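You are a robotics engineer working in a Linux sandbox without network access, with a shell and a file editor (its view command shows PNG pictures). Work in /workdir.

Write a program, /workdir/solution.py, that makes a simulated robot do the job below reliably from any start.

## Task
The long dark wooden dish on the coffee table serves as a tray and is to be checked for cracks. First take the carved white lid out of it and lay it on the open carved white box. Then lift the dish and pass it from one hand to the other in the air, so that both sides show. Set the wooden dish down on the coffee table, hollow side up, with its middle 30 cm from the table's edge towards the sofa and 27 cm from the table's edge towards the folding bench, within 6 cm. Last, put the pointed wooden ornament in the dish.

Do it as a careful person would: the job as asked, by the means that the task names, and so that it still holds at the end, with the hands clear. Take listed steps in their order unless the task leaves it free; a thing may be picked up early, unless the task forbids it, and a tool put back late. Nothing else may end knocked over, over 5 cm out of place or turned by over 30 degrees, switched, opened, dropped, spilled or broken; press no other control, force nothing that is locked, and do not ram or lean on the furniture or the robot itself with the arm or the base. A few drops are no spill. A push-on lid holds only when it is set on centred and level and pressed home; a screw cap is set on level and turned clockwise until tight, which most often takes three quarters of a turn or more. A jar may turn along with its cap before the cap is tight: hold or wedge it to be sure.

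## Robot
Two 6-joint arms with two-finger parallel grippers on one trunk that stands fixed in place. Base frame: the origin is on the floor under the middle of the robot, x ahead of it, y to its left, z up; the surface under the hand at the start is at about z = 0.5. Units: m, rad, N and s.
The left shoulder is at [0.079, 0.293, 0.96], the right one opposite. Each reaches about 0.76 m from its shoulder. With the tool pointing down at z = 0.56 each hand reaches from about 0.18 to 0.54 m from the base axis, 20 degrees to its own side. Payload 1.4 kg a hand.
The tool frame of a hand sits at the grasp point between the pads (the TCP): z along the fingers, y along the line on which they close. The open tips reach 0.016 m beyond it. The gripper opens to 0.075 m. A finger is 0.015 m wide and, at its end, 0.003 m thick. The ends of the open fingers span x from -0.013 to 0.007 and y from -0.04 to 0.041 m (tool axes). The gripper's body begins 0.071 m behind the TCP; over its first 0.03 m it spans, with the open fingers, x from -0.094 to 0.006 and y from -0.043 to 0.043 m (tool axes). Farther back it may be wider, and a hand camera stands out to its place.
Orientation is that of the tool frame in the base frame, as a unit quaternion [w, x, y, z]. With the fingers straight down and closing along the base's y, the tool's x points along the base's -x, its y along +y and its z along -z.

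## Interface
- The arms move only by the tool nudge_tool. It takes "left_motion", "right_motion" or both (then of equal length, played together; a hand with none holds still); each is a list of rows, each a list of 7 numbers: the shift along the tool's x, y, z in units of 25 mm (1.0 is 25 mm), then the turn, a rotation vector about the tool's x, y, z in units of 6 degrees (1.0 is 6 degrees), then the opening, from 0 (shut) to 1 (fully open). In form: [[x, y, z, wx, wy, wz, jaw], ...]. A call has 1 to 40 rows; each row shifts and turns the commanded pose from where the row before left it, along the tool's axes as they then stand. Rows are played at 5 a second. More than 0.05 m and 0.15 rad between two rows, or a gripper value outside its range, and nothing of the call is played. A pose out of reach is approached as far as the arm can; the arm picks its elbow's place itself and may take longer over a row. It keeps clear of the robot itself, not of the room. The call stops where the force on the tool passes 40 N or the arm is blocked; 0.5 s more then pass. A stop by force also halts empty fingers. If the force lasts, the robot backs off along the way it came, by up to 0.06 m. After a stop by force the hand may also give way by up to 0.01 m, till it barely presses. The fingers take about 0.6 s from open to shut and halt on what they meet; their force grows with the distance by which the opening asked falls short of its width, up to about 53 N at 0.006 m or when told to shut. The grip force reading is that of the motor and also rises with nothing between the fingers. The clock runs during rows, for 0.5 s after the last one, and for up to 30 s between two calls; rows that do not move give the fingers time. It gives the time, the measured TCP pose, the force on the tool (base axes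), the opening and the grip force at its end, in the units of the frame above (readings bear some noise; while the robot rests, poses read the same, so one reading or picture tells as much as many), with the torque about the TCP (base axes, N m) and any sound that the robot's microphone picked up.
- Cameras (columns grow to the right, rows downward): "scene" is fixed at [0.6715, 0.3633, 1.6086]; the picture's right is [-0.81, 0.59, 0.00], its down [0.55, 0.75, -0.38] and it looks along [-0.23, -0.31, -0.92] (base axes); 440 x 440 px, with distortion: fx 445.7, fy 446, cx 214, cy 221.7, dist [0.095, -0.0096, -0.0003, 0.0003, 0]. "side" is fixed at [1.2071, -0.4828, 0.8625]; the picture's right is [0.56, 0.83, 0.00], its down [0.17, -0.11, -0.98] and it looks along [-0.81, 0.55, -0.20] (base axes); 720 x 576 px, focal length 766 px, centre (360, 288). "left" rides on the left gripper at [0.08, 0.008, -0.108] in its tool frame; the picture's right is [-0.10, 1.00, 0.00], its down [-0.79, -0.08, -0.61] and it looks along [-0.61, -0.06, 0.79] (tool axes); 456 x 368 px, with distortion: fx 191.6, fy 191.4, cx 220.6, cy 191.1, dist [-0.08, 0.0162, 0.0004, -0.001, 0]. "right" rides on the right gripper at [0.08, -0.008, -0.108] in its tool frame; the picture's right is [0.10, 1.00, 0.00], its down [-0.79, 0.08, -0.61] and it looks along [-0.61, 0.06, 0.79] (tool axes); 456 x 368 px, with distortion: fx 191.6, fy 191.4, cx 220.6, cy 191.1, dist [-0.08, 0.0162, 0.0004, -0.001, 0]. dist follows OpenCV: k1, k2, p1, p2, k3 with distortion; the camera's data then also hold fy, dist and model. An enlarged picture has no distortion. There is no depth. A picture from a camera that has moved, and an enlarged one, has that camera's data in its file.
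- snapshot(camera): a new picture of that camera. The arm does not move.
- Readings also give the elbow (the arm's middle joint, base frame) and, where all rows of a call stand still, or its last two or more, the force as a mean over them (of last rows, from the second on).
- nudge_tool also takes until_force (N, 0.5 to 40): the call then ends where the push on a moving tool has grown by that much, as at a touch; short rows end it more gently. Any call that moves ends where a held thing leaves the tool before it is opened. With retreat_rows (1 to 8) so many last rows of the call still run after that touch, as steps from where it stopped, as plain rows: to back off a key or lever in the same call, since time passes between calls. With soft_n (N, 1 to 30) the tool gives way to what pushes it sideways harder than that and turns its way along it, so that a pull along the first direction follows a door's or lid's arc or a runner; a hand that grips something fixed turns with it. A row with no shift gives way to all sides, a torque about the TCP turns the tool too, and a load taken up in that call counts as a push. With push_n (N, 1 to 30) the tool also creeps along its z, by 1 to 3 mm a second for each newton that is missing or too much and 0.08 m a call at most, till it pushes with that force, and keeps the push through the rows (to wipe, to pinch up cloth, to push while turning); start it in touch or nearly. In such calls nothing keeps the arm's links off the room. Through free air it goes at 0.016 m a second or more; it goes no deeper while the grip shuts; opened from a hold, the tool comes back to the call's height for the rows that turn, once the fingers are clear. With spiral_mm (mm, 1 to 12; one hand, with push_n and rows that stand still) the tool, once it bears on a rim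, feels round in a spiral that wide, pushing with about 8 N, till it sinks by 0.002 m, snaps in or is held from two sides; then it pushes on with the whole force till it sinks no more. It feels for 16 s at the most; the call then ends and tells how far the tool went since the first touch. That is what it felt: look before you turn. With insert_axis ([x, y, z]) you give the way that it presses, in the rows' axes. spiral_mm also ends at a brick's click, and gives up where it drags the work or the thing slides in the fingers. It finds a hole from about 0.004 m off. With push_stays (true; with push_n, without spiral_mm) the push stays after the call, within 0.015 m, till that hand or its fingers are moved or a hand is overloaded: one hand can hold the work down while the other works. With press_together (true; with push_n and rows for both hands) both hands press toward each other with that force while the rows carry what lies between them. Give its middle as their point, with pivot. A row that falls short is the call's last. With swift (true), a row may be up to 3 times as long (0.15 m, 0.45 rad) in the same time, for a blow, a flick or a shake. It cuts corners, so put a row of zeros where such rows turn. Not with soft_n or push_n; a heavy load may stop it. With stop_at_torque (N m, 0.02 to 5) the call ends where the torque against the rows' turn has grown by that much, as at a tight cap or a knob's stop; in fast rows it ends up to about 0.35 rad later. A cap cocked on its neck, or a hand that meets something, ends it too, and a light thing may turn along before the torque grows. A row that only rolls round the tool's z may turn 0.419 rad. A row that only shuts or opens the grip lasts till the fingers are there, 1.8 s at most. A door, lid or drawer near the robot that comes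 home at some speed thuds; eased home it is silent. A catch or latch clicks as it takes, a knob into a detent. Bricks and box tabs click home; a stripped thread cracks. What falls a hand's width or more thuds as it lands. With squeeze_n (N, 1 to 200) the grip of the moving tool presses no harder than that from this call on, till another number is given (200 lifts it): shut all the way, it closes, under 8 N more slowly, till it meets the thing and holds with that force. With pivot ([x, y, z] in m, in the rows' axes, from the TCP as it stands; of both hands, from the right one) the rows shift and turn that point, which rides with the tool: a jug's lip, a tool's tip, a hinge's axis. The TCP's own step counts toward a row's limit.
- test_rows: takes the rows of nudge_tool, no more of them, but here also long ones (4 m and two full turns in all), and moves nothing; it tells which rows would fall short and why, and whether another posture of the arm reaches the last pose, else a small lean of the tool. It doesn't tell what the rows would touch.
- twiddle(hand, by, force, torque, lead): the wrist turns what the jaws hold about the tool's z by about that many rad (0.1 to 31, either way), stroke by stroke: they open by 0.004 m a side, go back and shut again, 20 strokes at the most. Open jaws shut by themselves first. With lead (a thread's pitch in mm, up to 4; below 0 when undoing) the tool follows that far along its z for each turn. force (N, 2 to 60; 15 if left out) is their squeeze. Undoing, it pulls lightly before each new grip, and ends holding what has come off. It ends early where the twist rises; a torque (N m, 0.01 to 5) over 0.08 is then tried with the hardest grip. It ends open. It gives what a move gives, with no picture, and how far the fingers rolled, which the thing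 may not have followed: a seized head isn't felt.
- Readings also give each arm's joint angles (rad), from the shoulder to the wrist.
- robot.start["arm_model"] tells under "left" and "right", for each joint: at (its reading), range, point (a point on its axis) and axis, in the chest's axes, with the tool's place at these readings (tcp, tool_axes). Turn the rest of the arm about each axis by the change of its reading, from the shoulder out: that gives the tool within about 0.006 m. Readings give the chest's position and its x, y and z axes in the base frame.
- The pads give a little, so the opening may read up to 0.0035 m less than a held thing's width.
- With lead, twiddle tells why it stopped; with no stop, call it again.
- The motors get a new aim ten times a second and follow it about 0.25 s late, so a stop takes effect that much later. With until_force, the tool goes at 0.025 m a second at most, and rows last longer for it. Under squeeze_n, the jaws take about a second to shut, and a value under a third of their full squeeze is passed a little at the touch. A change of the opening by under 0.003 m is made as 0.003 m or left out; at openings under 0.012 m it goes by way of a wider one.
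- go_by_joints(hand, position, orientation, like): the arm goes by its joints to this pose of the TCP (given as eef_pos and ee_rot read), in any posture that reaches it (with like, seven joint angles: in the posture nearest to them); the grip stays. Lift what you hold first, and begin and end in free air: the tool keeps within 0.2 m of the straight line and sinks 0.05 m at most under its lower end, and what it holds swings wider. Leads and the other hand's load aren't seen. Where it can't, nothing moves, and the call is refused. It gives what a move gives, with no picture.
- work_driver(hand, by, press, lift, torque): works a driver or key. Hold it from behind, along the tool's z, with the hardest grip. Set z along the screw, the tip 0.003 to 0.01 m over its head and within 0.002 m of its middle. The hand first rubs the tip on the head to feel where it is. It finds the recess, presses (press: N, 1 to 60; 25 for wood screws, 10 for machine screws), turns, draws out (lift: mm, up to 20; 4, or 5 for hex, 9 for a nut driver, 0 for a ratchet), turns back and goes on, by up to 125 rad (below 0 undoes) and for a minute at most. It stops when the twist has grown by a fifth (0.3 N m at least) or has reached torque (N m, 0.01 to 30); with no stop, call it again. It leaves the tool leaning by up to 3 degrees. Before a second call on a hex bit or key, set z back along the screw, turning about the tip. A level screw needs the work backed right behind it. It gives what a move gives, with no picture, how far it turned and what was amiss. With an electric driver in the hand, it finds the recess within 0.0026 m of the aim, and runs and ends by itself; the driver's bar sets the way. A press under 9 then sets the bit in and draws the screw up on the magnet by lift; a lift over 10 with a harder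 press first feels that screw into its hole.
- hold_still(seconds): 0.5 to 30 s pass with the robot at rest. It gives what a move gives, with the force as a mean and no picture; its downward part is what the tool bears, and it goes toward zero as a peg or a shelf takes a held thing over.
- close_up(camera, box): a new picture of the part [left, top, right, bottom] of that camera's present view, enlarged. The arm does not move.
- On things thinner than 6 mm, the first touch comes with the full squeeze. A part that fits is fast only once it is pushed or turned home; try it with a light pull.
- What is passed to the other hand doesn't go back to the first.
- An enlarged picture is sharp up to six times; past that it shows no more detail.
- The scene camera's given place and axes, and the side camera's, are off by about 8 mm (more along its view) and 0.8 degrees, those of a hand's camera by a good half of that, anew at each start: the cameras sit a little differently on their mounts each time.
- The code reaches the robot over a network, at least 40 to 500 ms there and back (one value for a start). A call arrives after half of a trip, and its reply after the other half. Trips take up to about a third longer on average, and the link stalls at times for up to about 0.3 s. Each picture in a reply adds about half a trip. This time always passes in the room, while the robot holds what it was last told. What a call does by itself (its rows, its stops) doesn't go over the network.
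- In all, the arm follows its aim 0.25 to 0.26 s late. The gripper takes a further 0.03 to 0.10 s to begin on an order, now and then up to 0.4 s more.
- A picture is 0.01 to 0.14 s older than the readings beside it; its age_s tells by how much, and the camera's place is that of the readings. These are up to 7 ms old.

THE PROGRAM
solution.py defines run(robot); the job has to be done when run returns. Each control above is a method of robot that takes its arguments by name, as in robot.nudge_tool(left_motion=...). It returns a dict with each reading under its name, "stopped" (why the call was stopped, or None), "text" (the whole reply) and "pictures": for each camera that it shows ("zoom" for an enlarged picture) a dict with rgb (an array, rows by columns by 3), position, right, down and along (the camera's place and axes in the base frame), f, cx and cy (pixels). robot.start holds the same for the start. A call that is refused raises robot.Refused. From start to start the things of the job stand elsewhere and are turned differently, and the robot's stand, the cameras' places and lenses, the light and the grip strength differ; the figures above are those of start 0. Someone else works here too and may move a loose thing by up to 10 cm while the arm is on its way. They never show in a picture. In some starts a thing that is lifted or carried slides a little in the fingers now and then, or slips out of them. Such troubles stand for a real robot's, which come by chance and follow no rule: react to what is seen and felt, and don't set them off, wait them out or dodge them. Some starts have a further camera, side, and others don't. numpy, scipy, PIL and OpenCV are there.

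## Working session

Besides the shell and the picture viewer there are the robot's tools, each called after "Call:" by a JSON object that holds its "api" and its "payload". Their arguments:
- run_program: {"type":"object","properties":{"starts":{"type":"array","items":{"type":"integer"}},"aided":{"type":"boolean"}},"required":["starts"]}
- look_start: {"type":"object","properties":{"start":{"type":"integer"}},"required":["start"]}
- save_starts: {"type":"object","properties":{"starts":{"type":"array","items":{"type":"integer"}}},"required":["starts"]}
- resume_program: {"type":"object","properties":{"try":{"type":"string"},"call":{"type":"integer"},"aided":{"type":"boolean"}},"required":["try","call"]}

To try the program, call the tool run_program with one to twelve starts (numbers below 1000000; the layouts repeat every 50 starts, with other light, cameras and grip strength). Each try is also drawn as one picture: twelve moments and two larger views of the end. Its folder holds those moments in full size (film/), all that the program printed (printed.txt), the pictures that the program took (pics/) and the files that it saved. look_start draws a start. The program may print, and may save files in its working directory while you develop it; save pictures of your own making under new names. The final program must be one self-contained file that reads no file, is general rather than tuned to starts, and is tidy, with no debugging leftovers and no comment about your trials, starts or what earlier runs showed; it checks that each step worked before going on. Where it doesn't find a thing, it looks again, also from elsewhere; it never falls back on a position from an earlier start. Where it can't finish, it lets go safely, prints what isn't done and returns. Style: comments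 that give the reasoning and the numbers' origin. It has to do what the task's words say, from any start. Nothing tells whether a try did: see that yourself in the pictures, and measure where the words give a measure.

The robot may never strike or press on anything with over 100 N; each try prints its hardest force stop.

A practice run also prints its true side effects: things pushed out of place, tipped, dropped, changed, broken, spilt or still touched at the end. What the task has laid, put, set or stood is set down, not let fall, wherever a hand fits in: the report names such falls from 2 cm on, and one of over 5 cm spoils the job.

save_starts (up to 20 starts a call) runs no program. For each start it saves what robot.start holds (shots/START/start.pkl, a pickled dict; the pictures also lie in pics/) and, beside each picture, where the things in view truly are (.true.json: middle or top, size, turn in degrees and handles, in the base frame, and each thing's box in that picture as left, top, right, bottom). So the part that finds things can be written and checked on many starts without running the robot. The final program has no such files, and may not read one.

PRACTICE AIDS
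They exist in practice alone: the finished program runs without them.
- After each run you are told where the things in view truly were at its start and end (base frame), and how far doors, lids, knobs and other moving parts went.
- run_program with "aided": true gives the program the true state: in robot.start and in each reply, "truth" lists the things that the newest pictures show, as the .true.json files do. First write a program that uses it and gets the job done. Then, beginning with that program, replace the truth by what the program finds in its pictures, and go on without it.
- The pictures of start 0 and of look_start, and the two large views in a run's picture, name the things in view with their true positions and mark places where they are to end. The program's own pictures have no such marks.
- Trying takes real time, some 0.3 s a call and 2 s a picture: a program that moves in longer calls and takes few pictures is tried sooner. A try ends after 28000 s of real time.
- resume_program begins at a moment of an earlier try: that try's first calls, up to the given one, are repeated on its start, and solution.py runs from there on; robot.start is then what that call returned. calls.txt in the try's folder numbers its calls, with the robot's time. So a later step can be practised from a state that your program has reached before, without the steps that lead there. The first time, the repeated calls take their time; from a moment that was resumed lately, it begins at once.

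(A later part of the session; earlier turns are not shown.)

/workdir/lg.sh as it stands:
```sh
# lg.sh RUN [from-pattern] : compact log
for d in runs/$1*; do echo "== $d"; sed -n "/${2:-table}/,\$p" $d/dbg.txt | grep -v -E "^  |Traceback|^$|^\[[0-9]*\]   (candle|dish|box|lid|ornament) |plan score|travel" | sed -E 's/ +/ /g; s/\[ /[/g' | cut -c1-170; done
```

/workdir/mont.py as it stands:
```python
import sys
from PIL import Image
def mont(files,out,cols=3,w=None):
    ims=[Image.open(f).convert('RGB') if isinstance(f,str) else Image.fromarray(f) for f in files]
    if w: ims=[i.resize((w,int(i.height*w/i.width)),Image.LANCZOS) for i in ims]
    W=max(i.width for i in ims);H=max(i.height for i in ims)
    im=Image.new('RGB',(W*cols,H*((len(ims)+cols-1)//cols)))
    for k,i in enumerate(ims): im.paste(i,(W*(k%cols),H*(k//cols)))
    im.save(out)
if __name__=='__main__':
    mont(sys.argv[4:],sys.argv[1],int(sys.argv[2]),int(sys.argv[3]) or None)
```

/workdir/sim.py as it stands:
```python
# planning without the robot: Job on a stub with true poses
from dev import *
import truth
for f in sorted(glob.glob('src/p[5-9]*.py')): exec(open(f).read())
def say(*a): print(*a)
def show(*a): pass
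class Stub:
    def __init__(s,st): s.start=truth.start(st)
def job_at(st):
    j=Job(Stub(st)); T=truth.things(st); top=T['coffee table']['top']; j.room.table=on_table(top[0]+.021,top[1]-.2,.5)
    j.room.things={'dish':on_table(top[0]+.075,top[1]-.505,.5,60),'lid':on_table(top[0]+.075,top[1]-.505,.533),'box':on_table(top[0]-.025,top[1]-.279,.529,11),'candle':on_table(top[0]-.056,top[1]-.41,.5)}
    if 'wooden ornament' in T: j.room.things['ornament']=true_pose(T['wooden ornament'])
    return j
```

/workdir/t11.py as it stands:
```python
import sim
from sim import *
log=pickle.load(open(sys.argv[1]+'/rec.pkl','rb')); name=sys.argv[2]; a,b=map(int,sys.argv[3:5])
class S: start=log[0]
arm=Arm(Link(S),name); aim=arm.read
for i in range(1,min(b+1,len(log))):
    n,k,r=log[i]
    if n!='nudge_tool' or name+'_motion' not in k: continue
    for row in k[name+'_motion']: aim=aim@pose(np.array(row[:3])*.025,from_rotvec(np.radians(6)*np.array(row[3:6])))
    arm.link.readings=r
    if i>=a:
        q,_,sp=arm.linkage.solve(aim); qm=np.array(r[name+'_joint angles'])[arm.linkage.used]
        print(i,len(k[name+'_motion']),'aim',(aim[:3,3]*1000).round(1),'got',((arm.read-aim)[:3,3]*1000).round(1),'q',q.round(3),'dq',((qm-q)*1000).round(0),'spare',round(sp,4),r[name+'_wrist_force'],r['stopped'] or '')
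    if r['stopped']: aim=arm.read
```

Call:
{"api": "run_program", "payload": {"starts": [0,1,3,4,20,36]}}

```text
start 0: the program ran to its end; ended at 247 s after 153 calls; force stops 0; side effects: none; picture: runs/018_start0/film.png
truly, at the start (base frame, m): carved lid middle [0.545, -0.125, 0.535], turned -90.0 degrees; carved box middle [0.445, 0.101, 0.541], turned -79.0 degrees; wooden dish middle [0.545, -0.125, 0.546], turned -120.0 degrees; coffee table top [0.47, 0.38, 0.5], turned -90.0 degrees; wooden ornament middle [0.682, 0.157, 0.571], turned 158.0 degrees; glass lid middle [0.414, -0.03, 0.628], turned -90.0 degrees; jar candle middle [0.414, -0.03, 0.562], turned 148.0 degrees; glass coaster middle [0.447, 0.101, 0.526], turned -80.0 degrees; glass coaster middle [0.447, 0.102, 0.521], turned -81.0 degrees; glass coaster middle [0.447, 0.101, 0.516], turned -80.0 degrees; glass coaster middle [0.447, 0.102, 0.511], turned -82.0 degrees; coaster stand middle [0.447, 0.102, 0.523], turned -81.0 degrees
truly, at the end (base frame, m): carved lid middle [0.446, 0.104, 0.558], turned -79.0 degrees; carved box middle [0.446, 0.101, 0.541], turned -78.0 degrees; wooden dish middle [0.519, 0.369, 0.546], turned -42.0 degrees; coffee table top [0.47, 0.38, 0.5], turned -90.0 degrees; wooden ornament middle [0.517, 0.368, 0.6], turned -134.0 degrees
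Setback: the ornament is not seen where it was
Done.

start 1: the program ran to its end; ended at 206 s after 130 calls; force stops 0; side effects: none; picture: runs/018_start1/film.png
truly, at the start (base frame, m): carved lid middle [0.495, -0.175, 0.535], turned -90.0 degrees; carved box middle [0.395, 0.051, 0.541], turned -79.0 degrees; wooden dish middle [0.495, -0.175, 0.546], turned -120.0 degrees; coffee table top [0.42, 0.33, 0.5], turned -90.0 degrees; wooden ornament middle [0.637, 0.141, 0.571], turned -11.0 degrees; glass lid middle [0.364, -0.08, 0.628], turned -90.0 degrees; jar candle middle [0.364, -0.08, 0.562], turned 148.0 degrees; glass coaster middle [0.397, 0.051, 0.526], turned -80.0 degrees; glass coaster middle [0.397, 0.052, 0.521], turned -81.0 degrees; glass coaster middle [0.397, 0.051, 0.516], turned -80.0 degrees; glass coaster middle [0.397, 0.052, 0.511], turned -82.0 degrees; coaster stand middle [0.397, 0.052, 0.523], turned -81.0 degrees
truly, at the end (base frame, m): carved lid middle [0.391, 0.052, 0.559], turned -79.0 degrees; carved box middle [0.395, 0.051, 0.541], turned -79.0 degrees; wooden dish middle [0.41, 0.325, 0.546], turned -152.0 degrees; coffee table top [0.42, 0.33, 0.5], turned -90.0 degrees; wooden ornament middle [0.413, 0.323, 0.6], turned -61.0 degrees
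Done.

start 3: the program ran to its end; ended at 278 s after 338 calls; force stops 0; side effects: none; picture: runs/018_start3/film.png
truly, at the start (base frame, m): carved lid middle [0.495, -0.225, 0.535], turned -90.0 degrees; carved box middle [0.395, 0.001, 0.541], turned -79.0 degrees; wooden dish middle [0.495, -0.225, 0.546], turned -120.0 degrees; coffee table top [0.42, 0.28, 0.5], turned -90.0 degrees; wooden ornament middle [0.577, 0.166, 0.571], turned -93.0 degrees; glass lid middle [0.364, -0.13, 0.628], turned -90.0 degrees; glass coaster middle [0.397, 0.001, 0.526], turned -80.0 degrees; glass coaster middle [0.397, 0.002, 0.521], turned -81.0 degrees; jar candle middle [0.364, -0.13, 0.562], turned 148.0 degrees; glass coaster middle [0.397, 0.001, 0.516], turned -80.0 degrees; glass coaster middle [0.397, 0.002, 0.511], turned -82.0 degrees; coaster stand middle [0.397, 0.002, 0.523], turned -81.0 degrees
truly, at the end (base frame, m): carved lid middle [0.459, -0.224, 0.536], turned -100.0 degrees; carved box middle [0.395, 0.001, 0.541], turned -79.0 degrees; wooden dish middle [0.495, -0.225, 0.546], turned -120.0 degrees; coffee table top [0.42, 0.28, 0.5], turned -90.0 degrees; wooden ornament middle [0.577, 0.166, 0.571], turned -93.0 degrees
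Setback: the right hand missed the lid
Setback: not found: lid
Setback: not found: lid
Setback: not found: lid
Setback: not found: lid
Setback: not found: lid
Setback: not found: lid
Setback: not found: lid
Setback: not found: lid
Setback: not found: lid
Setback: not found: lid
Setback: not found: lid
Setback: not found: lid
Setback: not found: lid
Not done: the lid is not on the box; the dish has not been passed from hand to hand; the dish is not at its place; the ornament is not in the dish

start 4: the program ran to its end; ended at 224 s after 132 calls; force stops 0; side effects: none; picture: runs/018_start4/film.png
truly, at the start (base frame, m): carved lid middle [0.495, -0.125, 0.535], turned -90.0 degrees; carved box middle [0.395, 0.101, 0.541], turned -79.0 degrees; wooden dish middle [0.495, -0.125, 0.546], turned -120.0 degrees; coffee table top [0.42, 0.38, 0.5], turned -90.0 degrees; wooden ornament middle [0.422, 0.245, 0.571], turned -64.0 degrees; glass lid middle [0.364, -0.03, 0.628], turned -90.0 degrees; jar candle middle [0.364, -0.03, 0.562], turned 148.0 degrees; glass coaster middle [0.397, 0.101, 0.526], turned -80.0 degrees; glass coaster middle [0.397, 0.102, 0.521], turned -81.0 degrees; glass coaster middle [0.397, 0.101, 0.516], turned -80.0 degrees; glass coaster middle [0.397, 0.102, 0.511], turned -82.0 degrees; coaster stand middle [0.397, 0.102, 0.523], turned -81.0 degrees
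truly, at the end (base frame, m): carved lid middle [0.397, 0.106, 0.559], turned -79.0 degrees; carved box middle [0.395, 0.101, 0.541], turned -79.0 degrees; wooden dish middle [0.435, 0.368, 0.546], turned -174.0 degrees; coffee table top [0.42, 0.38, 0.5], turned -90.0 degrees; wooden ornament middle [0.437, 0.367, 0.6], turned -83.0 degrees
Done.

start 20: the program ran to its end; ended at 231 s after 135 calls; force stops 0; side effects: none; picture: runs/018_start20/film.png
truly, at the start (base frame, m): carved lid middle [0.495, -0.125, 0.535], turned -90.0 degrees; carved box middle [0.395, 0.101, 0.541], turned -79.0 degrees; wooden dish middle [0.495, -0.125, 0.546], turned -120.0 degrees; coffee table top [0.42, 0.38, 0.5], turned -90.0 degrees; wooden ornament middle [0.449, 0.271, 0.571], turned 101.0 degrees; glass lid middle [0.364, -0.03, 0.628], turned -90.0 degrees; jar candle middle [0.364, -0.03, 0.562], turned 148.0 degrees; glass coaster middle [0.397, 0.101, 0.526], turned -80.0 degrees; glass coaster middle [0.397, 0.102, 0.521], turned -81.0 degrees; glass coaster middle [0.397, 0.101, 0.516], turned -80.0 degrees; glass coaster middle [0.397, 0.102, 0.511], turned -82.0 degrees; coaster stand middle [0.397, 0.102, 0.523], turned -81.0 degrees
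truly, at the end (base frame, m): carved lid middle [0.396, 0.102, 0.556], turned -80.0 degrees; carved box middle [0.395, 0.101, 0.541], turned -79.0 degrees; wooden dish middle [0.44, 0.371, 0.546], turned -147.0 degrees; coffee table top [0.42, 0.38, 0.5], turned -90.0 degrees; wooden ornament middle [0.438, 0.376, 0.6], turned 126.0 degrees
Done.

start 36: the program ran to its end; ended at 203 s after 137 calls; force stops 0; side effects: none; picture: runs/018_start36/film.png
truly, at the start (base frame, m): carved lid middle [0.495, -0.275, 0.535], turned -90.0 degrees; carved box middle [0.395, -0.049, 0.541], turned -79.0 degrees; wooden dish middle [0.495, -0.275, 0.546], turned -120.0 degrees; coffee table top [0.42, 0.23, 0.5], turned -90.0 degrees; wooden ornament middle [0.59, 0.055, 0.571], turned 62.0 degrees; glass lid middle [0.364, -0.18, 0.628], turned -90.0 degrees; jar candle middle [0.364, -0.18, 0.562], turned 148.0 degrees; glass coaster middle [0.397, -0.049, 0.526], turned -80.0 degrees; glass coaster middle [0.397, -0.048, 0.521], turned -81.0 degrees; glass coaster middle [0.397, -0.049, 0.516], turned -80.0 degrees; glass coaster middle [0.397, -0.048, 0.511], turned -82.0 degrees; coaster stand middle [0.397, -0.048, 0.523], turned -81.0 degrees
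truly, at the end (base frame, m): carved lid middle [0.397, -0.047, 0.556], turned -79.0 degrees; carved box middle [0.396, -0.046, 0.541], turned -79.0 degrees; wooden dish middle [0.443, 0.212, 0.546], turned -147.0 degrees; coffee table top [0.42, 0.23, 0.5], turned -90.0 degrees; wooden ornament middle [0.448, 0.217, 0.599], turned 124.0 degrees
Done.
```

```bash
cd /workdir; sed -n 1,52p runs/018_start3/dbg.txt | sed -E 's/ +/ /g' | cut -c1-200; ls runs/018_start3 | head -20
```

```text
[0] plan score 0.17
[0] right travel False 0 0
[2] right fingers [-5.2 -2.2 -3.5 0.2 0.1 0.1] 0.89 106
[2] plan score 0.31
[2] left travel False 0 0
[4] left fingers [-4.2 -5.8 8.1 0. 0. 0.1] 0.81 127
[5] table [442.4 63.2 505. 0. 0. -1.8] 0.67
[6] candle [ 372.2 -137.3 503. 1.2 -0.3 -0.7] 0.86
[7] dish [ 502.9 -235.9 504.7 -1. 0.8 59.8] 0.81
[8] lid [ 502.9 -235.8 535.9 0. -0.3 0.3] 0.89
[9] box [403.3 -7.7 532.6 -0.4 0. 10.9] 0.93
[10] ornament [586.2 156.8 499.5 -0.1 -0.9 -91.6] [np.float64(0.76), np.float64(0.21), np.float64(0.19)]
[10] room candle [ 372. -137. 500.] -1 | dish [ 503. -237. 500.] 60 | lid [ 503. -237. 534.] 0 | box [403. -8. 529.] 11 | ornament [586. 157. 500.] -92 | 
[10] STEP lay_lid
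[10] plan score 0.87
[11] plan score 0.03
[11] right travel False 0 0
[13] right sees lid [ 1.2 0.1 -1.3] [-9.2 18.2 -3.6] 0.94 200
[13] offset [ 9.3 -15.9 3.9] skew [-0.2 1.1 -1.3]
[13] plan score 0.87
[13] lid tilt 12
[15] right sees lid [ 0.5 -0. -0.1] [-0.9 0.3 -0.7] 0.91 200
[15] offset [ 10.3 -15.9 4.7] skew [-0.2 1.6 -1.5]
[22] gap 0.0 28.2
[23] SETBACK the right hand missed the lid
[24] plan score 0.06
[24] right travel False 0.04 0
[27] candle [ 373. -137.4 503.6 1.1 -0.5 -12.2] 0.86
[28] dish [ 502.9 -235.8 504.9 -1. 0.7 59.9] 0.81
[29] lid [ 492.9 -238.2 531.9 0.2 -0.1 84.3] 0.21
[30] lid [ 467.7 -235.9 532.3 0.5 0.4 82.9] 0.57
[31] lid [400.9 -9.8 533.2 -0. -0. 10.8] 0.27
[32] lid [141.9 -83.1 532.7 -0. 0. 21.3] 0.15
[33] box [403.3 -7.9 532. -0.5 -0. 10.9] 0.93
[34] ornament [586.3 156.8 499.6 -0. -0.9 -91.6] [np.float64(0.75), np.float64(0.18), np.float64(0.19)]
[34] room candle [ 373. -137. 500.] -12 | dish [ 503. -237. 500.] 60 | lid [ 503. -237. 534.] 0 | box [403. -8. 529.] 11 | ornament [586. 157. 500.] -92 | MISSING lid
[34] plan score 0.24
[34] left travel False 0 0
[36] left sees table [ 6.1 -2.3 -2.4] [-9.8 3.1 -2.1] 0.81 80
[38] lid [ 486.7 -219.4 532.6 0.4 0.2 4.5] 0.21
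[39] lid [402.7 4.5 531.6 1.3 0.1 9.5] 0.33
[40] lid [ 455.4 -225.4 530.7 0.8 -0.2 10.9] 0.32
[41] lid [139.4 196.7 533.1 -0. 0.1 79.8] 0.19
[41] room candle [ 373. -137. 500.] -12 | dish [ 503. -237. 500.] 60 | lid [ 503. -237. 534.] 0 | box [403. -8. 529.] 11 | ornament [586. 157. 500.] -92 | MISSING lid
[41] plan score 0.22
[41] left travel False 0 0
[42] plan score 0.16
[42] right travel False 0 0
[44] right sees table [ 0. -0.2 -3.6] [-9.9 40.6 10.6] 0.84 88
[46] lid [ 492.1 -253.9 532.3 -0.1 -0.1 82.3] 0.22
[47] lid [ 479.4 -252.4 529. 0.1 -0.2 82.3] 0.37
[48] lid [413.1 -25.5 530. -0. -0.1 12.3] 0.33
calls.txt
d002_fingers.jpg
d004_fingers.jpg
d010_findornament.jpg
d013_lid.jpg
d015_lid.jpg
d034_findornament.jpg
d036_table.jpg
d044_table.jpg
d058_findornament.jpg
d060_table.jpg
d068_table.jpg
d082_findornament.jpg
d084_table.jpg
d092_table.jpg
d106_findornament.jpg
d108_table.jpg
d116_table.jpg
d130_findornament.jpg
d132_table.jpg
```

```bash
cd /workdir && python t11.py runs/018_start3 right 12 24; cat runs/018_start3/calls.txt | sed -n 13,25p | tr '\n' ';'; ls runs/018_start3/pics | sed -n 1,30p | tr '\n' ' '; python mont.py v/a.jpg 4 380 runs/018_start3/d015_lid.jpg runs/018_start3/pics/030*.png runs/018_start3/pics/040*.png runs/018_start3/pics/047*.png
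```

```text
12 31 aim [ 504.1 -234.7  623.1] got [ 1.7 -1.2  3.3] q [ 0.162  1.23   1.372  0.502  1.356 -1.42 ] dq [ -1. -10.   3.   1.   4.   8.] spare 0.0804 [-4.4, -1.1, 3.6] 
14 5 aim [ 492.9 -218.9  563.3] got [ 1.4 -2.5  4.4] q [ 0.193  1.395  1.311  0.386  1.338 -1.355] dq [ -5. -14.  12.  -0.   6.  -5.] spare 0.0722 [-4.1, -0.8, 4.3] 
16 4 aim [ 493.9 -222.   551.6] got [ 0.4 -0.2  5. ] q [ 0.183  1.434  1.283  0.371  1.331 -1.355] dq [  2. -17.  14.   3.   8.  -3.] spare 0.0686 [-2.8, -1.6, 3.7] 
17 2 aim [ 491.2 -220.2  551.6] got [ 2.7 -0.2  5.1] q [ 0.189  1.434  1.283  0.382  1.331 -1.365] dq [ -2. -17.  14.  -5.   1.   2.] spare 0.0686 [-4.9, -0.2, 3.6] 
18 2 aim [ 491.1 -224.   551.6] got [3.6 1.9 5.1] q [ 0.184  1.434  1.283  0.384  1.341 -1.357] dq [  1. -15.   7.  -4.  -6.  -3.] spare 0.0686 [-4.6, -0.4, 2.1] 
19 2 aim [ 483.8 -223.6  549.2] got [4.5 1.5 4.8] q [ 0.189  1.434  1.299  0.384  1.343 -1.357] dq [ -2. -13.   5.  -5.  -6.  -3.] spare 0.0707 [-4.8, -0.8, 3.5] 
20 2 aim [ 501.2 -222.4  560.6] got [-4.3  0.4 -3.2] q [ 0.184  1.411  1.287  0.373  1.343 -1.357] dq [ 1.  6.  3.  2. -6.  1.] spare 0.0691 [3.9, 1.2, -2.2] 
21 5 aim [ 494.  -221.4  537.6] got [ 5.6  1.3 14.6] q [ 0.189  1.482  1.243  0.362  1.343 -1.366] dq [ -1. -35.   1.  32.  -4.  12.] spare 0.0636 [-3.3, -0.9, 8.4] 
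22 1 aim [ 494.  -221.4  537.6] got [16.7 -1.1 15.1] q [ 0.189  1.482  1.243  0.362  1.343 -1.366] dq [ -4. -32.  -9.   5.  15.  -4.] spare 0.0636 [-0.2, -0.7, 5.3] 
23 1 aim [ 494.  -221.4  537.6] got [31.9  1.5 18. ] q [ 0.189  1.482  1.243  0.362  1.343 -1.366] dq [ -4. -33. -16. -43.  17.  -8.] spare 0.0636 [0.9, -1.0, 3.3] 
24 16 aim [ 504.3 -236.3  618.5] got [-2.7 -1.4 -6. ] q [ 0.152  1.218  1.429  0.418  1.341 -1.409] dq [  2.  14.  -1. -10.   8.   6.] spare 0.0885 [3.1, 0.3, -3.5] 
13 18.1 s close_up;14 20.0 s nudge_tool;15 20.0 s close_up;16 21.6 s nudge_tool;17 22.6 s nudge_tool;18 23.6 s nudge_tool;19 24.5 s nudge_tool;20 25.5 s nudge_tool;21 27.0 s nudge_tool;22 28.6 s nudge_tool;23 29.9 s nudge_tool;24 33.7 s nudge_tool;25 35.1 s nudge_tool;000_left.json 000_left.png 000_right.json 000_right.png 000_scene.json 000_scene.png 000_side.json 000_side.png 002_zoom.json 002_zoom.png 005_zoom.json 005_zoom.png 006_scene.json 006_scene.png 007_scene.json 007_scene.png 008_zoom.json 008_zoom.png 009_zoom.json 009_zoom.png 010_zoom.json 010_zoom.png 011_zoom.json 011_zoom.png 015_zoom.json 015_zoom.png 017_zoom.json 017_zoom.png 033_scene.json 033_scene.png Traceback (most recent call last):
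  File "/workdir/mont.py", line 11, in <module>
    mont(sys.argv[4:],sys.argv[1],int(sys.argv[2]),int(sys.argv[3]) or None)
    ~~~~^^^^^^^^^^^^^^^^^^^^^^^^^^^^^^^^^^^^^^^^^^^^^^^^^^^^^^^^^^^^^^^^^^^^
  File "/workdir/mont.py", line 4, in mont
    ims=[Image.open(f).convert('RGB') if isinstance(f,str) else Image.fromarray(f) for f in files]
         ~~~~~~~~~~^^^
    fp = builtins.open(filename, "rb")
FileNotFoundError: [Errno 2] No such file or directory: 'runs/018_start3/pics/030*.png'
```

View /workdir/v/a.jpg

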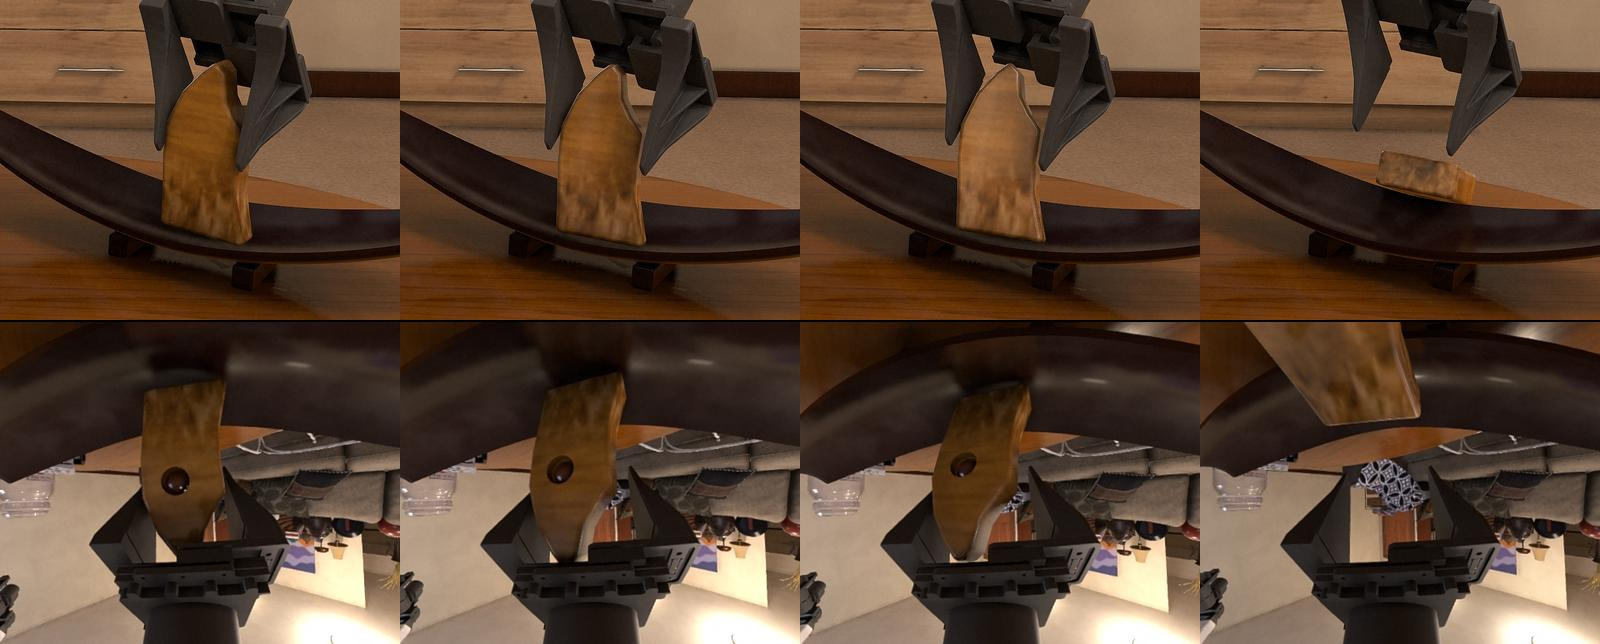

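```bash
cd /workdir && ls runs/018_start3/pics | grep png | sed -n 14,40p | tr '\n' ' '; python mont.py v/a.jpg 4 380 runs/018_start3/pics/{036,049,056}_zoom.png runs/018_start3/d044_table.jpg && echo ok; for s in 0 1 4 20 36; do bash lg.sh 018_start$s "STEP lay_lid" | grep -E "==|sees|holds|gap|SETB|STEP|at seat|plan|tilt" | sed -E 's/^\[[0-9]+\] //' ; done > /tmp/l.txt; wc /tmp/l.txt; grep -E "==|ornament" /tmp/l.txt
```

```text
017_zoom.png 033_scene.png 034_zoom.png 035_zoom.png 036_zoom.png 037_zoom.png 038_zoom.png 039_zoom.png 040_zoom.png 043_zoom.png 044_left.png 045_zoom.png 046_zoom.png 047_zoom.png 048_zoom.png 052_zoom.png 053_right.png 054_zoom.png 055_zoom.png 056_zoom.png 057_zoom.png 059_scene.png 060_zoom.png 061_zoom.png 062_zoom.png 063_zoom.png 064_zoom.png  160 1396 7110 /tmp/l.txt
== runs/018_start0
STEP put_ornament
ornament plan left tilt 63 0.03
left sees ornament [2.8 3. 9.8] [28.9 -15.3 3.4] 0.62 109
left sees ornament [-1.1 -1.4 -3.3] [-17.5 -5.2 -5.3] 0.21 78
SETBACK the ornament is not seen where it was
STEP put_ornament
ornament plan left tilt 63 0.03
left sees ornament [0.6 2.7 -7.9] [3.9 -10.4 -4.7] 0.61 109
left sees ornament [-2.4 -2.7 0.7] [-14. 1.6 -12.7] 0.51 73
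== runs/018_start1
STEP put_ornament
ornament plan left tilt 42 0.03
left sees ornament [-4.5 -1.4 -3.7] [13.8 -38.5 -20.3] 0.54 109
left sees ornament [0.1 2.2 1.2] [9.3 4.1 -2.5] 0.64 94
== runs/018_start4
STEP put_ornament
ornament plan left tilt 0 0.03
left sees ornament [-3.5 -2. -3.8] [16.9 -12.8 1.9] 0.85 112
left sees ornament [1.1 0.7 -2.6] [-1.9 -0.3 -10. ] 0.76 109
== runs/018_start20
STEP put_ornament
ornament plan left tilt 0 0.03
left sees ornament [-7.4 -1.8 -0. ] [4.3 -7.8 1.8] 0.75 126
left sees ornament [-0.3 0.2 -2.6] [0.9 -5.9 7.8] 0.64 100
== runs/018_start36
STEP put_ornament
ornament plan left tilt 58 0.061
left sees ornament [1.9 0.3 0.5] [21.3 12.6 -3.3] 0.53 109
left sees ornament [0.4 0.7 -0.1] [4.8 4.1 -2.6] 0.47 93Traceback (most recent call last):
  File "/workdir/mont.py", line 11, in <module>
    mont(sys.argv[4:],sys.argv[1],int(sys.argv[2]),int(sys.argv[3]) or None)
    ~~~~^^^^^^^^^^^^^^^^^^^^^^^^^^^^^^^^^^^^^^^^^^^^^^^^^^^^^^^^^^^^^^^^^^^^
  File "/workdir/mont.py", line 4, in mont
    ims=[Image.open(f).convert('RGB') if isinstance(f,str) else Image.fromarray(f) for f in files]
         ~~~~~~~~~~^^^
    fp = builtins.open(filename, "rb")
FileNotFoundError: [Errno 2] No such file or directory: 'runs/018_start3/pics/049_zoom.png'
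```

```bash
cd /workdir && python mont.py v/a.jpg 4 400 runs/018_start3/pics/{036,047,055}_zoom.png runs/018_start3/d044_table.jpg runs/018_start0/d*_ornament.jpg runs/018_start1/d*_ornament.jpg runs/018_start36/d*_ornament.jpg && echo ok
```

```text
ok
```

View /workdir/v/a.jpg

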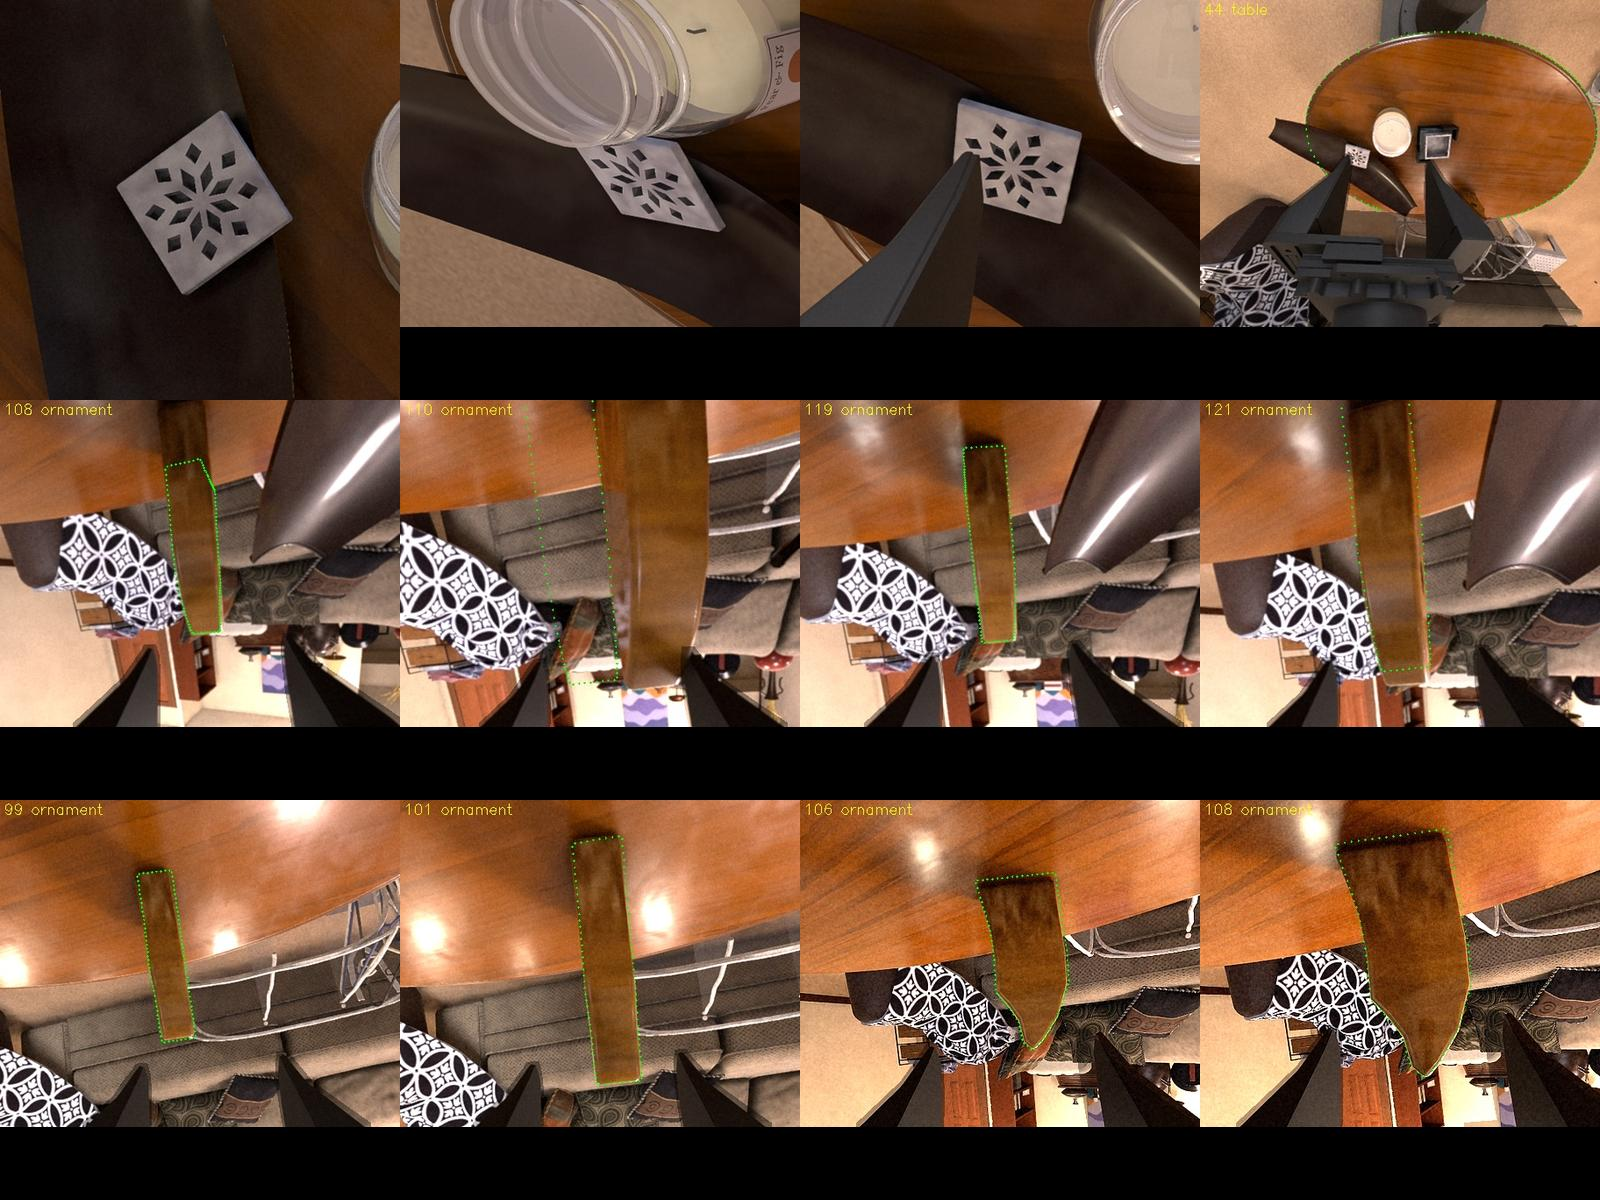

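```bash
cd /workdir && for s in 0 1 4 20 36; do echo "== $s"; sed -n '/STEP pass_dish/,/STEP put_orn/p' runs/018_start$s/dbg.txt | grep -E "sees|holds|gap|SETB|dish plan|show|room|offset" | sed -E 's/^\[[0-9]+\] //; s/ +/ /g; s/\[ /[/g; s/room candle[^|]*\|//; s/\| lid.*//; s/dish plan \[[^]]*\]//' | awk '/offset/{printf " %s\n",$0; next} /sees/{printf "%s",$0; next} {print}' | cut -c1-170; done
```

```text
== 0
 meet [580. -120. 730. 50.] second [5.3 47.3] place [502.5 375.8] 130 8
right sees dish [-2.5 -3.6 2.5] [2.7 -23.4 -5.2] 0.69 122  offset [7. 6.1 -2.9] skew [2.7 1.5 0.6]
right sees dish [0. 1.5 -1.3] [-4.3 -4.2 1.8] 0.49 121  offset [13.6 7.6 -7.7] skew [1.9 2.3 -1.1]
gap 0.0073 52.7
right holds [-1.7 -2.6 -0.4 -3.8 0.7 4.2] 0.27 97 0.0076
right holds [0.3 0.9 -6.3 -2.5 1.2 7.8] 0.37 96 0.0076
left sees dish [2.1 3.4 -4.2] [15.3 -4.9 -28.6] 0.80 79  offset [-16. 8.6 10.6] skew [-3.6 4.2 -1.7]
left sees dish [-1.6 0.3 -0.6] [-1. 3.2 -2. ] 0.82 63  offset [-15.7 3.2 13.7] skew [-3.1 5.2 -0.4]
gap 0.0092 53.0
left holds [5.1 -2.4 0.5 -7.3 -13. -4.7] 0.72 40 0.0087
show [452.5 325.8 700. -0. 0. 110. ] 75
left holds [-5.7 0.7 -2.5 1.3 15. -0.3] 0.56 40 0.0087
left holds [3.3 -2.1 -1.1 9. -9.9 2.5] 0.56 49 0.0087
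 box [447. 99. 529.] 12 | ornament [681. 155. 498.] 158 lean 2 
== 1
 meet [580. -120. 730. 40.] second [-5. 46.1] place [430.7 324.8] 40 8
right sees dish [4.4 3.5 3. ] [-18.8 35.9 -1.2] 0.62 123  offset [-11. -11.6 4.5] skew [-1.4 -3.4 -7.8]
right sees dish [0.2 1. -0.3] [-2.5 -3.4 0.9] 0.44 121  offset [-8.9 -8.6 2.1] skew [-1.7 -3.4 -8.9]
gap 0.0099 59.3
right holds [-6.8 -1.6 -3.6 -3.7 -3. 4.1] 0.52 94 0.0099
right holds [3.9 0.4 -3.3 0.2 -0.2 1. ] 0.29 91 0.0099
left sees dish [3.6 3.4 1.3] [-25.9 3.4 8.3] 0.60 71  offset [12.3 -3.4 -15.6] skew [4.9 1.2 0.7]
left sees dish [0.4 1.5 -1.9] [-2.1 5.4 -0.2] 0.52 84  offset [11.2 -10.6 -17.5] skew [6.2 -0.9 0.9]
gap 0.0087 59.2
left holds [-1.9 -0.3 -0.9 5.7 -8.4 2.9] 0.65 51 0.0083
show [330.7 274.8 700. -0. 0. 40. ] 110
left holds [0. -0.4 -0.5 0.1 0.3 0.5] 0.70 51 0.0083
left holds [0.5 0. -0.6 -0.1 -0.7 -0.1] 0.71 50 0.0083
 box [388. 53. 529.] 12 | ornament [630. 146. 500.] -9 
== 4
 meet [580. -120. 730. 50.] second [-3.4 44. ] place [433.5 357.5] 10 8
right sees dish [-4.2 -1.4 3.1] [-6.4 -34.9 -22. ] 0.73 122  offset [-2.3 -13.4 3.4] skew [0.2 1.7 4. ]
right sees dish [-0.3 -0.2 0.3] [-1.2 -0.8 -2.1] 0.45 123  offset [-1.9 -12.5 4.7] skew [0. 1.5 4.4]
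gap 0.009 57.0
right holds [-10.6 -8.5 -2.1 -6.6 1.9 3.9] 0.37 98 0.0091
right holds [8.7 -8.3 3.9 6.7 -3.7 -6.1] 0.15 105 0.0091
left sees dish [-3.1 2.6 -4. ] [0.4 -15.8 -5.2] 0.63 83  offset [-11.3 -12.1 7.2] skew [1.2 -5.1 2.4]
left sees dish [0.2 0.4 0.1] [-5.4 -4.3 -2.1] 0.48 99  offset [-6.1 -7.5 8.7] skew [1.6 -5. 2.3]
gap 0.0072 57.4
left holds [7.3 -5.3 2.3 -4. 3.3 -1.9] 0.51 42 0.0069
show [433.5 307.5 780. -0. 0. 30. ] 110
left holds [4.1 3.8 -1.2 2.3 -6. -2.7] 0.55 51 0.0059
left holds [1.3 0.5 1.6 0.7 -3.8 0.1] 0.60 50 0.0058
 box [385. 79. 529.] 11 | ornament [411. 223. 499.] -64 
== 20
 meet [580. -120. 730. 60.] second [-4.3 45. ] place [462.7 372.1] 40 8
right sees dish [-2.8 0.4 2.3] [-10.4 -23.3 -27.4] 0.82 122  offset [24.6 -12.5 8.2] skew [-1.4 1.1 3.2]
right sees dish [0.6 0.1 0.3] [-1.6 3.3 -1.1] 0.56 126  offset [24.9 -14.2 11.3] skew [-0.9 0.7 3. ]
gap 0.0097 55.6
right holds [-5.7 -1.7 -5. -3.6 -0.3 2.3] 0.48 98 0.0099
right holds [-0.6 -0.9 1.8 -0.1 0.9 2. ] 0.45 99 0.0097
left sees dish [0.8 1. -1.3] [2. -2.6 5.6] 0.68 87  offset [19.7 -12.7 3. ] skew [1.1 -1.2 -0.8]
left sees dish [-0.2 -0.6 0.1] [1.5 1.4 -1.7] 0.58 87  offset [18.7 -14.1 5.8] skew [0.4 -1.1 -0.8]
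gap 0.0087 56.3
left holds [0.7 -0.8 -3. 3.9 -0.9 -1.8] 0.55 49 0.0086
show [462.7 322.1 700. -0. 0. 40. ] 110
left holds [-1.4 2.8 0.2 -7.1 -6.2 -2.5] 0.45 47 0.0086
left holds [3.3 -2.5 1.8 4.6 5.2 1.2] 0.43 50 0.008
 box [413. 85. 529.] 11 | ornament [468. 239. 500.] -68 
== 36
 meet [580. -120. 730. 70.] second [-5. 46.1] place [453.4 228.3] 30 8
right sees dish [-0.2 3. 3.1] [-29. 6.9 -11.9] 0.52 123  offset [2.1 -6.7 5.2] skew [-3.8 -1.7 0.9]
right sees dish [0.7 -0.1 -0.1] [-0.4 -0.5 -1.5] 0.42 123  offset [3. -5.3 9.2] skew [-3.2 -1.7 0.5]
gap 0.0093 59.2
right holds [-9.8 -2.4 0.2 -6.1 -1.1 -0.6] 0.61 103 0.0093
right holds [1.7 -0.7 0.7 0. 0.2 1.1] 0.72 103 0.0093
left sees dish [0.1 2. 1.1] [-24.2 -12.8 11.3] 0.74 73  offset [24.2 9.5 -5.5] skew [1.9 0.9 0.9]
left sees dish [-1.8 0.1 -0.9] [-6.1 -1.8 3.8] 0.61 91  offset [29.8 8.6 -8.7] skew [1.5 -0.4 2.3]
gap 0.0066 60.3
left holds [-4.4 1.1 -0.2 6. 17.9 -2. ] 0.38 50 0.0062
show [453.4 178.3 700. -0. -0. 10. ] 110
left holds [-2. 4.6 4.6 0.5 -17. 5.4] 0.60 49 0.006
left holds [2.3 -1.2 -2.2 -1.6 -3.5 0.9] 0.72 47 0.006
 box [391. -50. 529.] 11 | ornament [588. 57. 499.] 61 
```

```bash
cd /workdir && python mont.py v/a.jpg 5 340 runs/018_start0/d*_helddish.jpg runs/018_start4/d*_helddish.jpg runs/018_start36/d*_helddish.jpg && echo ok
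```

```text
ok
```

View /workdir/v/a.jpg

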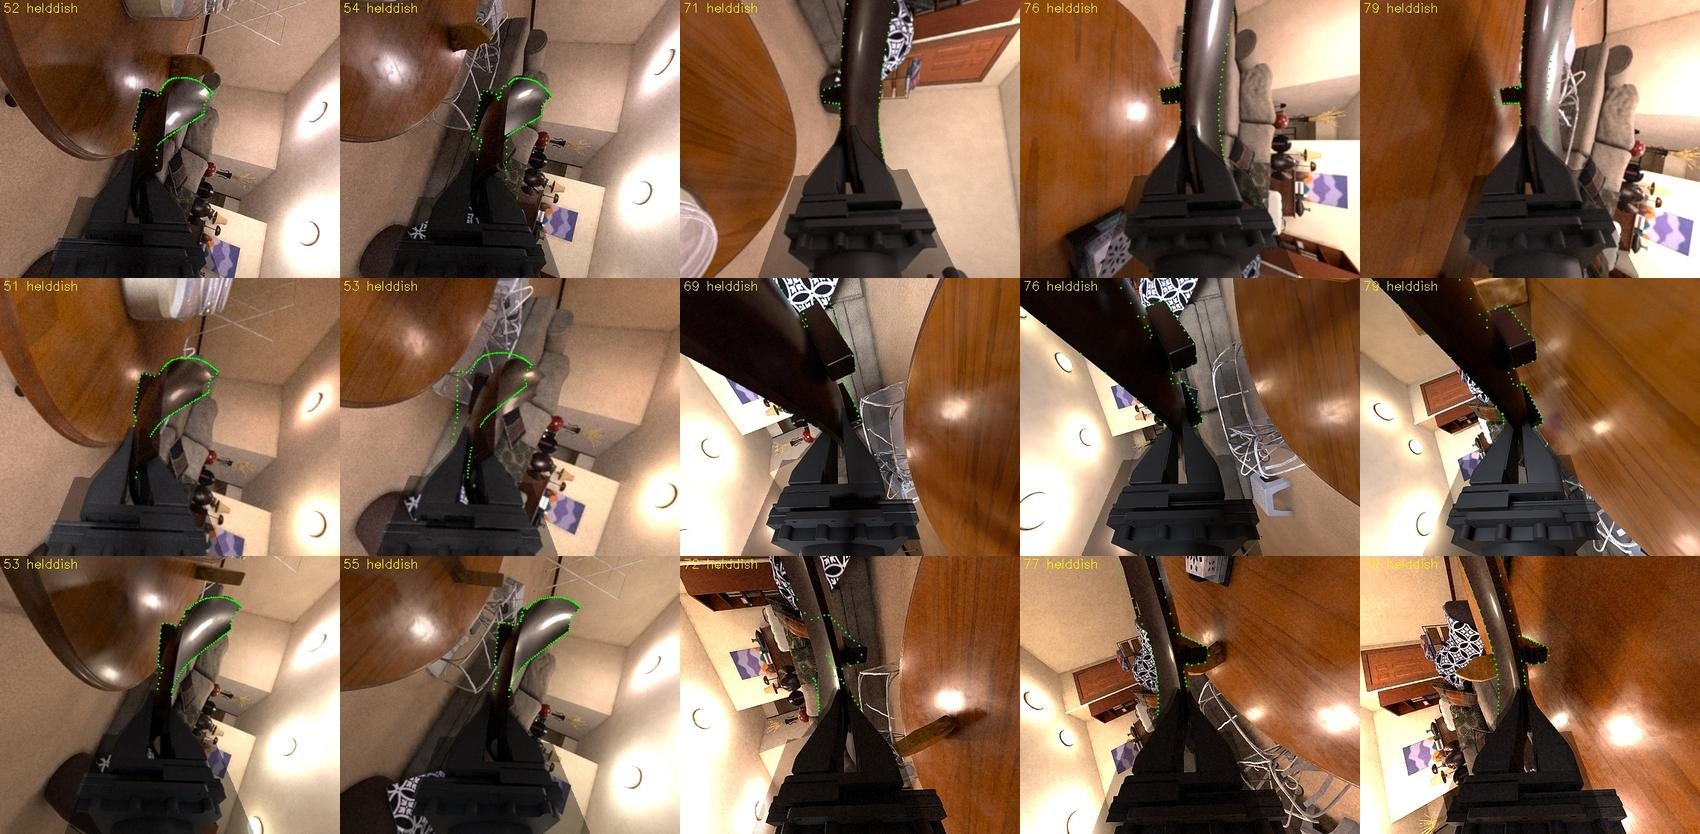

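```bash
cd /workdir && for s in 0 1 4 20 36; do echo "== $s"; (sed -n '/STEP lay_lid/,/STEP pass/p' runs/018_start$s/dbg.txt;  sed -n '/STEP put_orn/,$p' runs/018_start$s/dbg.txt)| grep -E "sees|holds|gap|SETB|at seat|offset|lid tilt" | sed -E 's/^\[[0-9]+\] //; s/ +/ /g; s/\[ /[/g; s/room candle[^|]*\|//; s/\| lid.*//; s/dish plan \[[^]]*\]//' | awk '/offset/{printf " %s\n",$0; next} /sees/{printf "%s",$0; next} {print}' | grep -v "sees lid\|gap" | cut -c1-170; done; python mont.py v/a.jpg 5 300 runs/018_start{0,1,4,20,36}/$(echo x) 2>/dev/null; python - <<'EOF'
import glob,mont
fs=[]
for k in (0,1):
    for s in (0,1,4,20,36):
        d=f'runs/018_start{s}/'
        fs.append(sorted(glob.glob(d+'d*_heldornament.jpg'))[-1] if k==0 else sorted(glob.glob(d+'d*_dish.jpg'))[-1])
mont.mont(fs,'v/a.jpg',5,340); print('ok')
EOF
```

```text
== 0
lid tilt 30
right holds [3.9 0.5 -0.3 -0.1 0.6 -0.3] 0.91 175 0.0672
right sees box [0.5 0.7 -0. ] [-7.7 10.6 2.8] 0.81 208  offset [6.5 -15. -7.9] skew [3. 2.2 -4.4]
right holds [1.3 0. 0.3 0.1 -3.4 0.4] 0.87 177 0.0672
at seat [5.2 1.8 2.2 0.4 -0.4 -0.1]
left sees ornament [2.8 3. 9.8] [28.9 -15.3 3.4] 0.62 109  offset [-38.9 46.3 0. ] skew [6.5 1.4 2.2]
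left sees ornament [-1.1 -1.4 -3.3] [-17.5 -5.2 -5.3] 0.21 78SETBACK the ornament is not seen where it was
left sees ornament [0.6 2.7 -7.9] [3.9 -10.4 -4.7] 0.61 109  offset [-17.6 -3.1 -1.1] skew [-7.2 -3. -3.2]
left sees ornament [-2.4 -2.7 0.7] [-14. 1.6 -12.7] 0.51 73  offset [3.6 -10.3 14.4] skew [-7.1 0.5 -2. ]
left holds [-10.3 0.5 -1.3 3. -8.5 -0.1] 0.50 49 0.0297
left sees dish [-1.4 1.9 4.1] [-4.1 4.7 3.9] 0.84 50  offset [-0.9 -19.2 9.5] skew [-3.5 -1.9 -0. ]
left holds [2.6 -0. 7.4 -3.8 7.4 -1. ] 0.70 39 0.0297
== 1
lid tilt 18
right holds [0.3 0.5 0.3 0.2 0.1 -0.4] 0.85 178 0.0672
right sees box [-0.3 -3.8 0.2] [5.8 -2.6 14.7] 0.71 128  offset [-5.6 3.5 -8.2] skew [-3.3 1.6 -4.4]
right holds [1.5 -0.1 2.2 -0.4 -4.3 0.4] 0.72 179 0.0672
at seat [1.4 1.1 -3. 0.4 -0.3 0.2]
left sees ornament [-4.5 -1.4 -3.7] [13.8 -38.5 -20.3] 0.54 109  offset [-0.2 6.1 8.3] skew [0.5 1.2 1.1]
left sees ornament [0.1 2.2 1.2] [9.3 4.1 -2.5] 0.64 94  offset [-15.1 3.2 9.2] skew [1.2 -0.9 2.1]
left holds [2.8 0.1 -2.7 -0.7 -2.7 -0.5] 0.55 61 0.0296
left sees dish [-2.6 -0.6 -1. ] [-7.3 -15.7 8.3] 0.99 52  offset [-5.5 9. 0.9] skew [-0. 1.6 1.7]
left holds [-2.8 0.1 0.1 1. 3.6 -0.1] 0.72 58 0.0296
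== 4
lid tilt 27
right holds [0.8 0.4 0.9 -1.6 1.9 -3.6] 0.64 178 0.0683
right sees box [1.3 0.4 0.4] [-7. 12.2 3.5] 0.69 208  offset [-2.8 -41.1 -7.4] skew [3.1 3.4 -0.3]
right holds [-0.3 0.2 1.4 1.4 -2.1 3.2] 0.88 177 0.0672
at seat [6. 3.2 3.8 0.2 -0.6 0.3]
left sees ornament [-3.5 -2. -3.8] [16.9 -12.8 1.9] 0.85 112  offset [-16.1 -8.9 7.8] skew [1.9 -0.9 -1.4]
left sees ornament [1.1 0.7 -2.6] [-1.9 -0.3 -10. ] 0.76 109  offset [-16.7 -4.9 17.8] skew [1.8 -2.2 -4.1]
left holds [5.2 -3.1 1.1 0.7 -1.6 -1.9] 0.74 69 0.0296
left sees dish [-0.5 0.1 1.5] [-1. 18.2 19.1] 0.99 110  offset [-16.6 -25.1 -1.6] skew [1.6 -1.7 -2.6]
left holds [5.2 3.4 -11.9 1.2 0.7 2.7] 0.78 70 0.0296
== 20
lid tilt 27
right holds [2. 0.5 0.1 -0.3 1.3 -0.3] 0.75 177 0.0673
right sees box [1.2 0.6 -0.4] [-7.8 12. 5. ] 0.78 208  offset [23.8 -31.4 -8.5] skew [1.2 2.9 1.3]
right holds [1.1 0. 0.7 0.2 -3.2 0.4] 0.92 176 0.0671
at seat [3.5 3.7 2.9 0.5 -0.2 0. ]
left sees ornament [-7.4 -1.8 -0. ] [4.3 -7.8 1.8] 0.75 126  offset [20.9 -33.8 4. ] skew [-0.6 6.4 -0.7]
left sees ornament [-0.3 0.2 -2.6] [0.9 -5.9 7.8] 0.64 100  offset [19.2 -29. -3.8] skew [-1. 6.6 -3.2]
left holds [1.4 -1.3 7.7 1.8 -6.4 2.7] 0.63 73 0.0296
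left sees dish [5. 2.8 -1.5] [-8. 13.3 -5.4] 0.96 110  offset [15. -20.4 2.2] skew [-0.1 0.9 -4.7]
left holds [0.4 0.2 -1.3 -0.5 0.3 -0.8] 0.80 73 0.0296
== 36
lid tilt 15
right holds [2. 0.2 0.1 -0.4 0.4 -0. ] 0.89 175 0.0671
right sees box [1.2 -1.9 -0.4] [4.4 5.2 3. ] 0.81 131  offset [-5.7 -6.5 1. ] skew [-1.9 2.2 1.6]
right holds [-0.1 -0. 0.1 -0.1 -0. -0. ] 0.78 175 0.0671
at seat [2.8 2.4 4.4 0.3 -0. -0.1]
left sees ornament [1.9 0.3 0.5] [21.3 12.6 -3.3] 0.53 109  offset [8.3 1.7 -7.5] skew [2.7 -1.5 1.3]
left sees ornament [0.4 0.7 -0.1] [4.8 4.1 -2.6] 0.47 93  offset [2. -1.6 -5.8] skew [2.6 -2.3 1.2]
left holds [-0.6 4.6 0.6 -3.5 -4.9 1.3] 0.42 60 0.0629
left sees dish [0.9 -1.1 -3.3] [12.4 2.4 -0.8] 0.99 20  offset [-6. -2.3 -4.4] skew [0. -1.1 -1. ]
left holds [-0.7 0.8 2.2 4.6 4.3 0.5] 0.65 63 0.0629
ok
```

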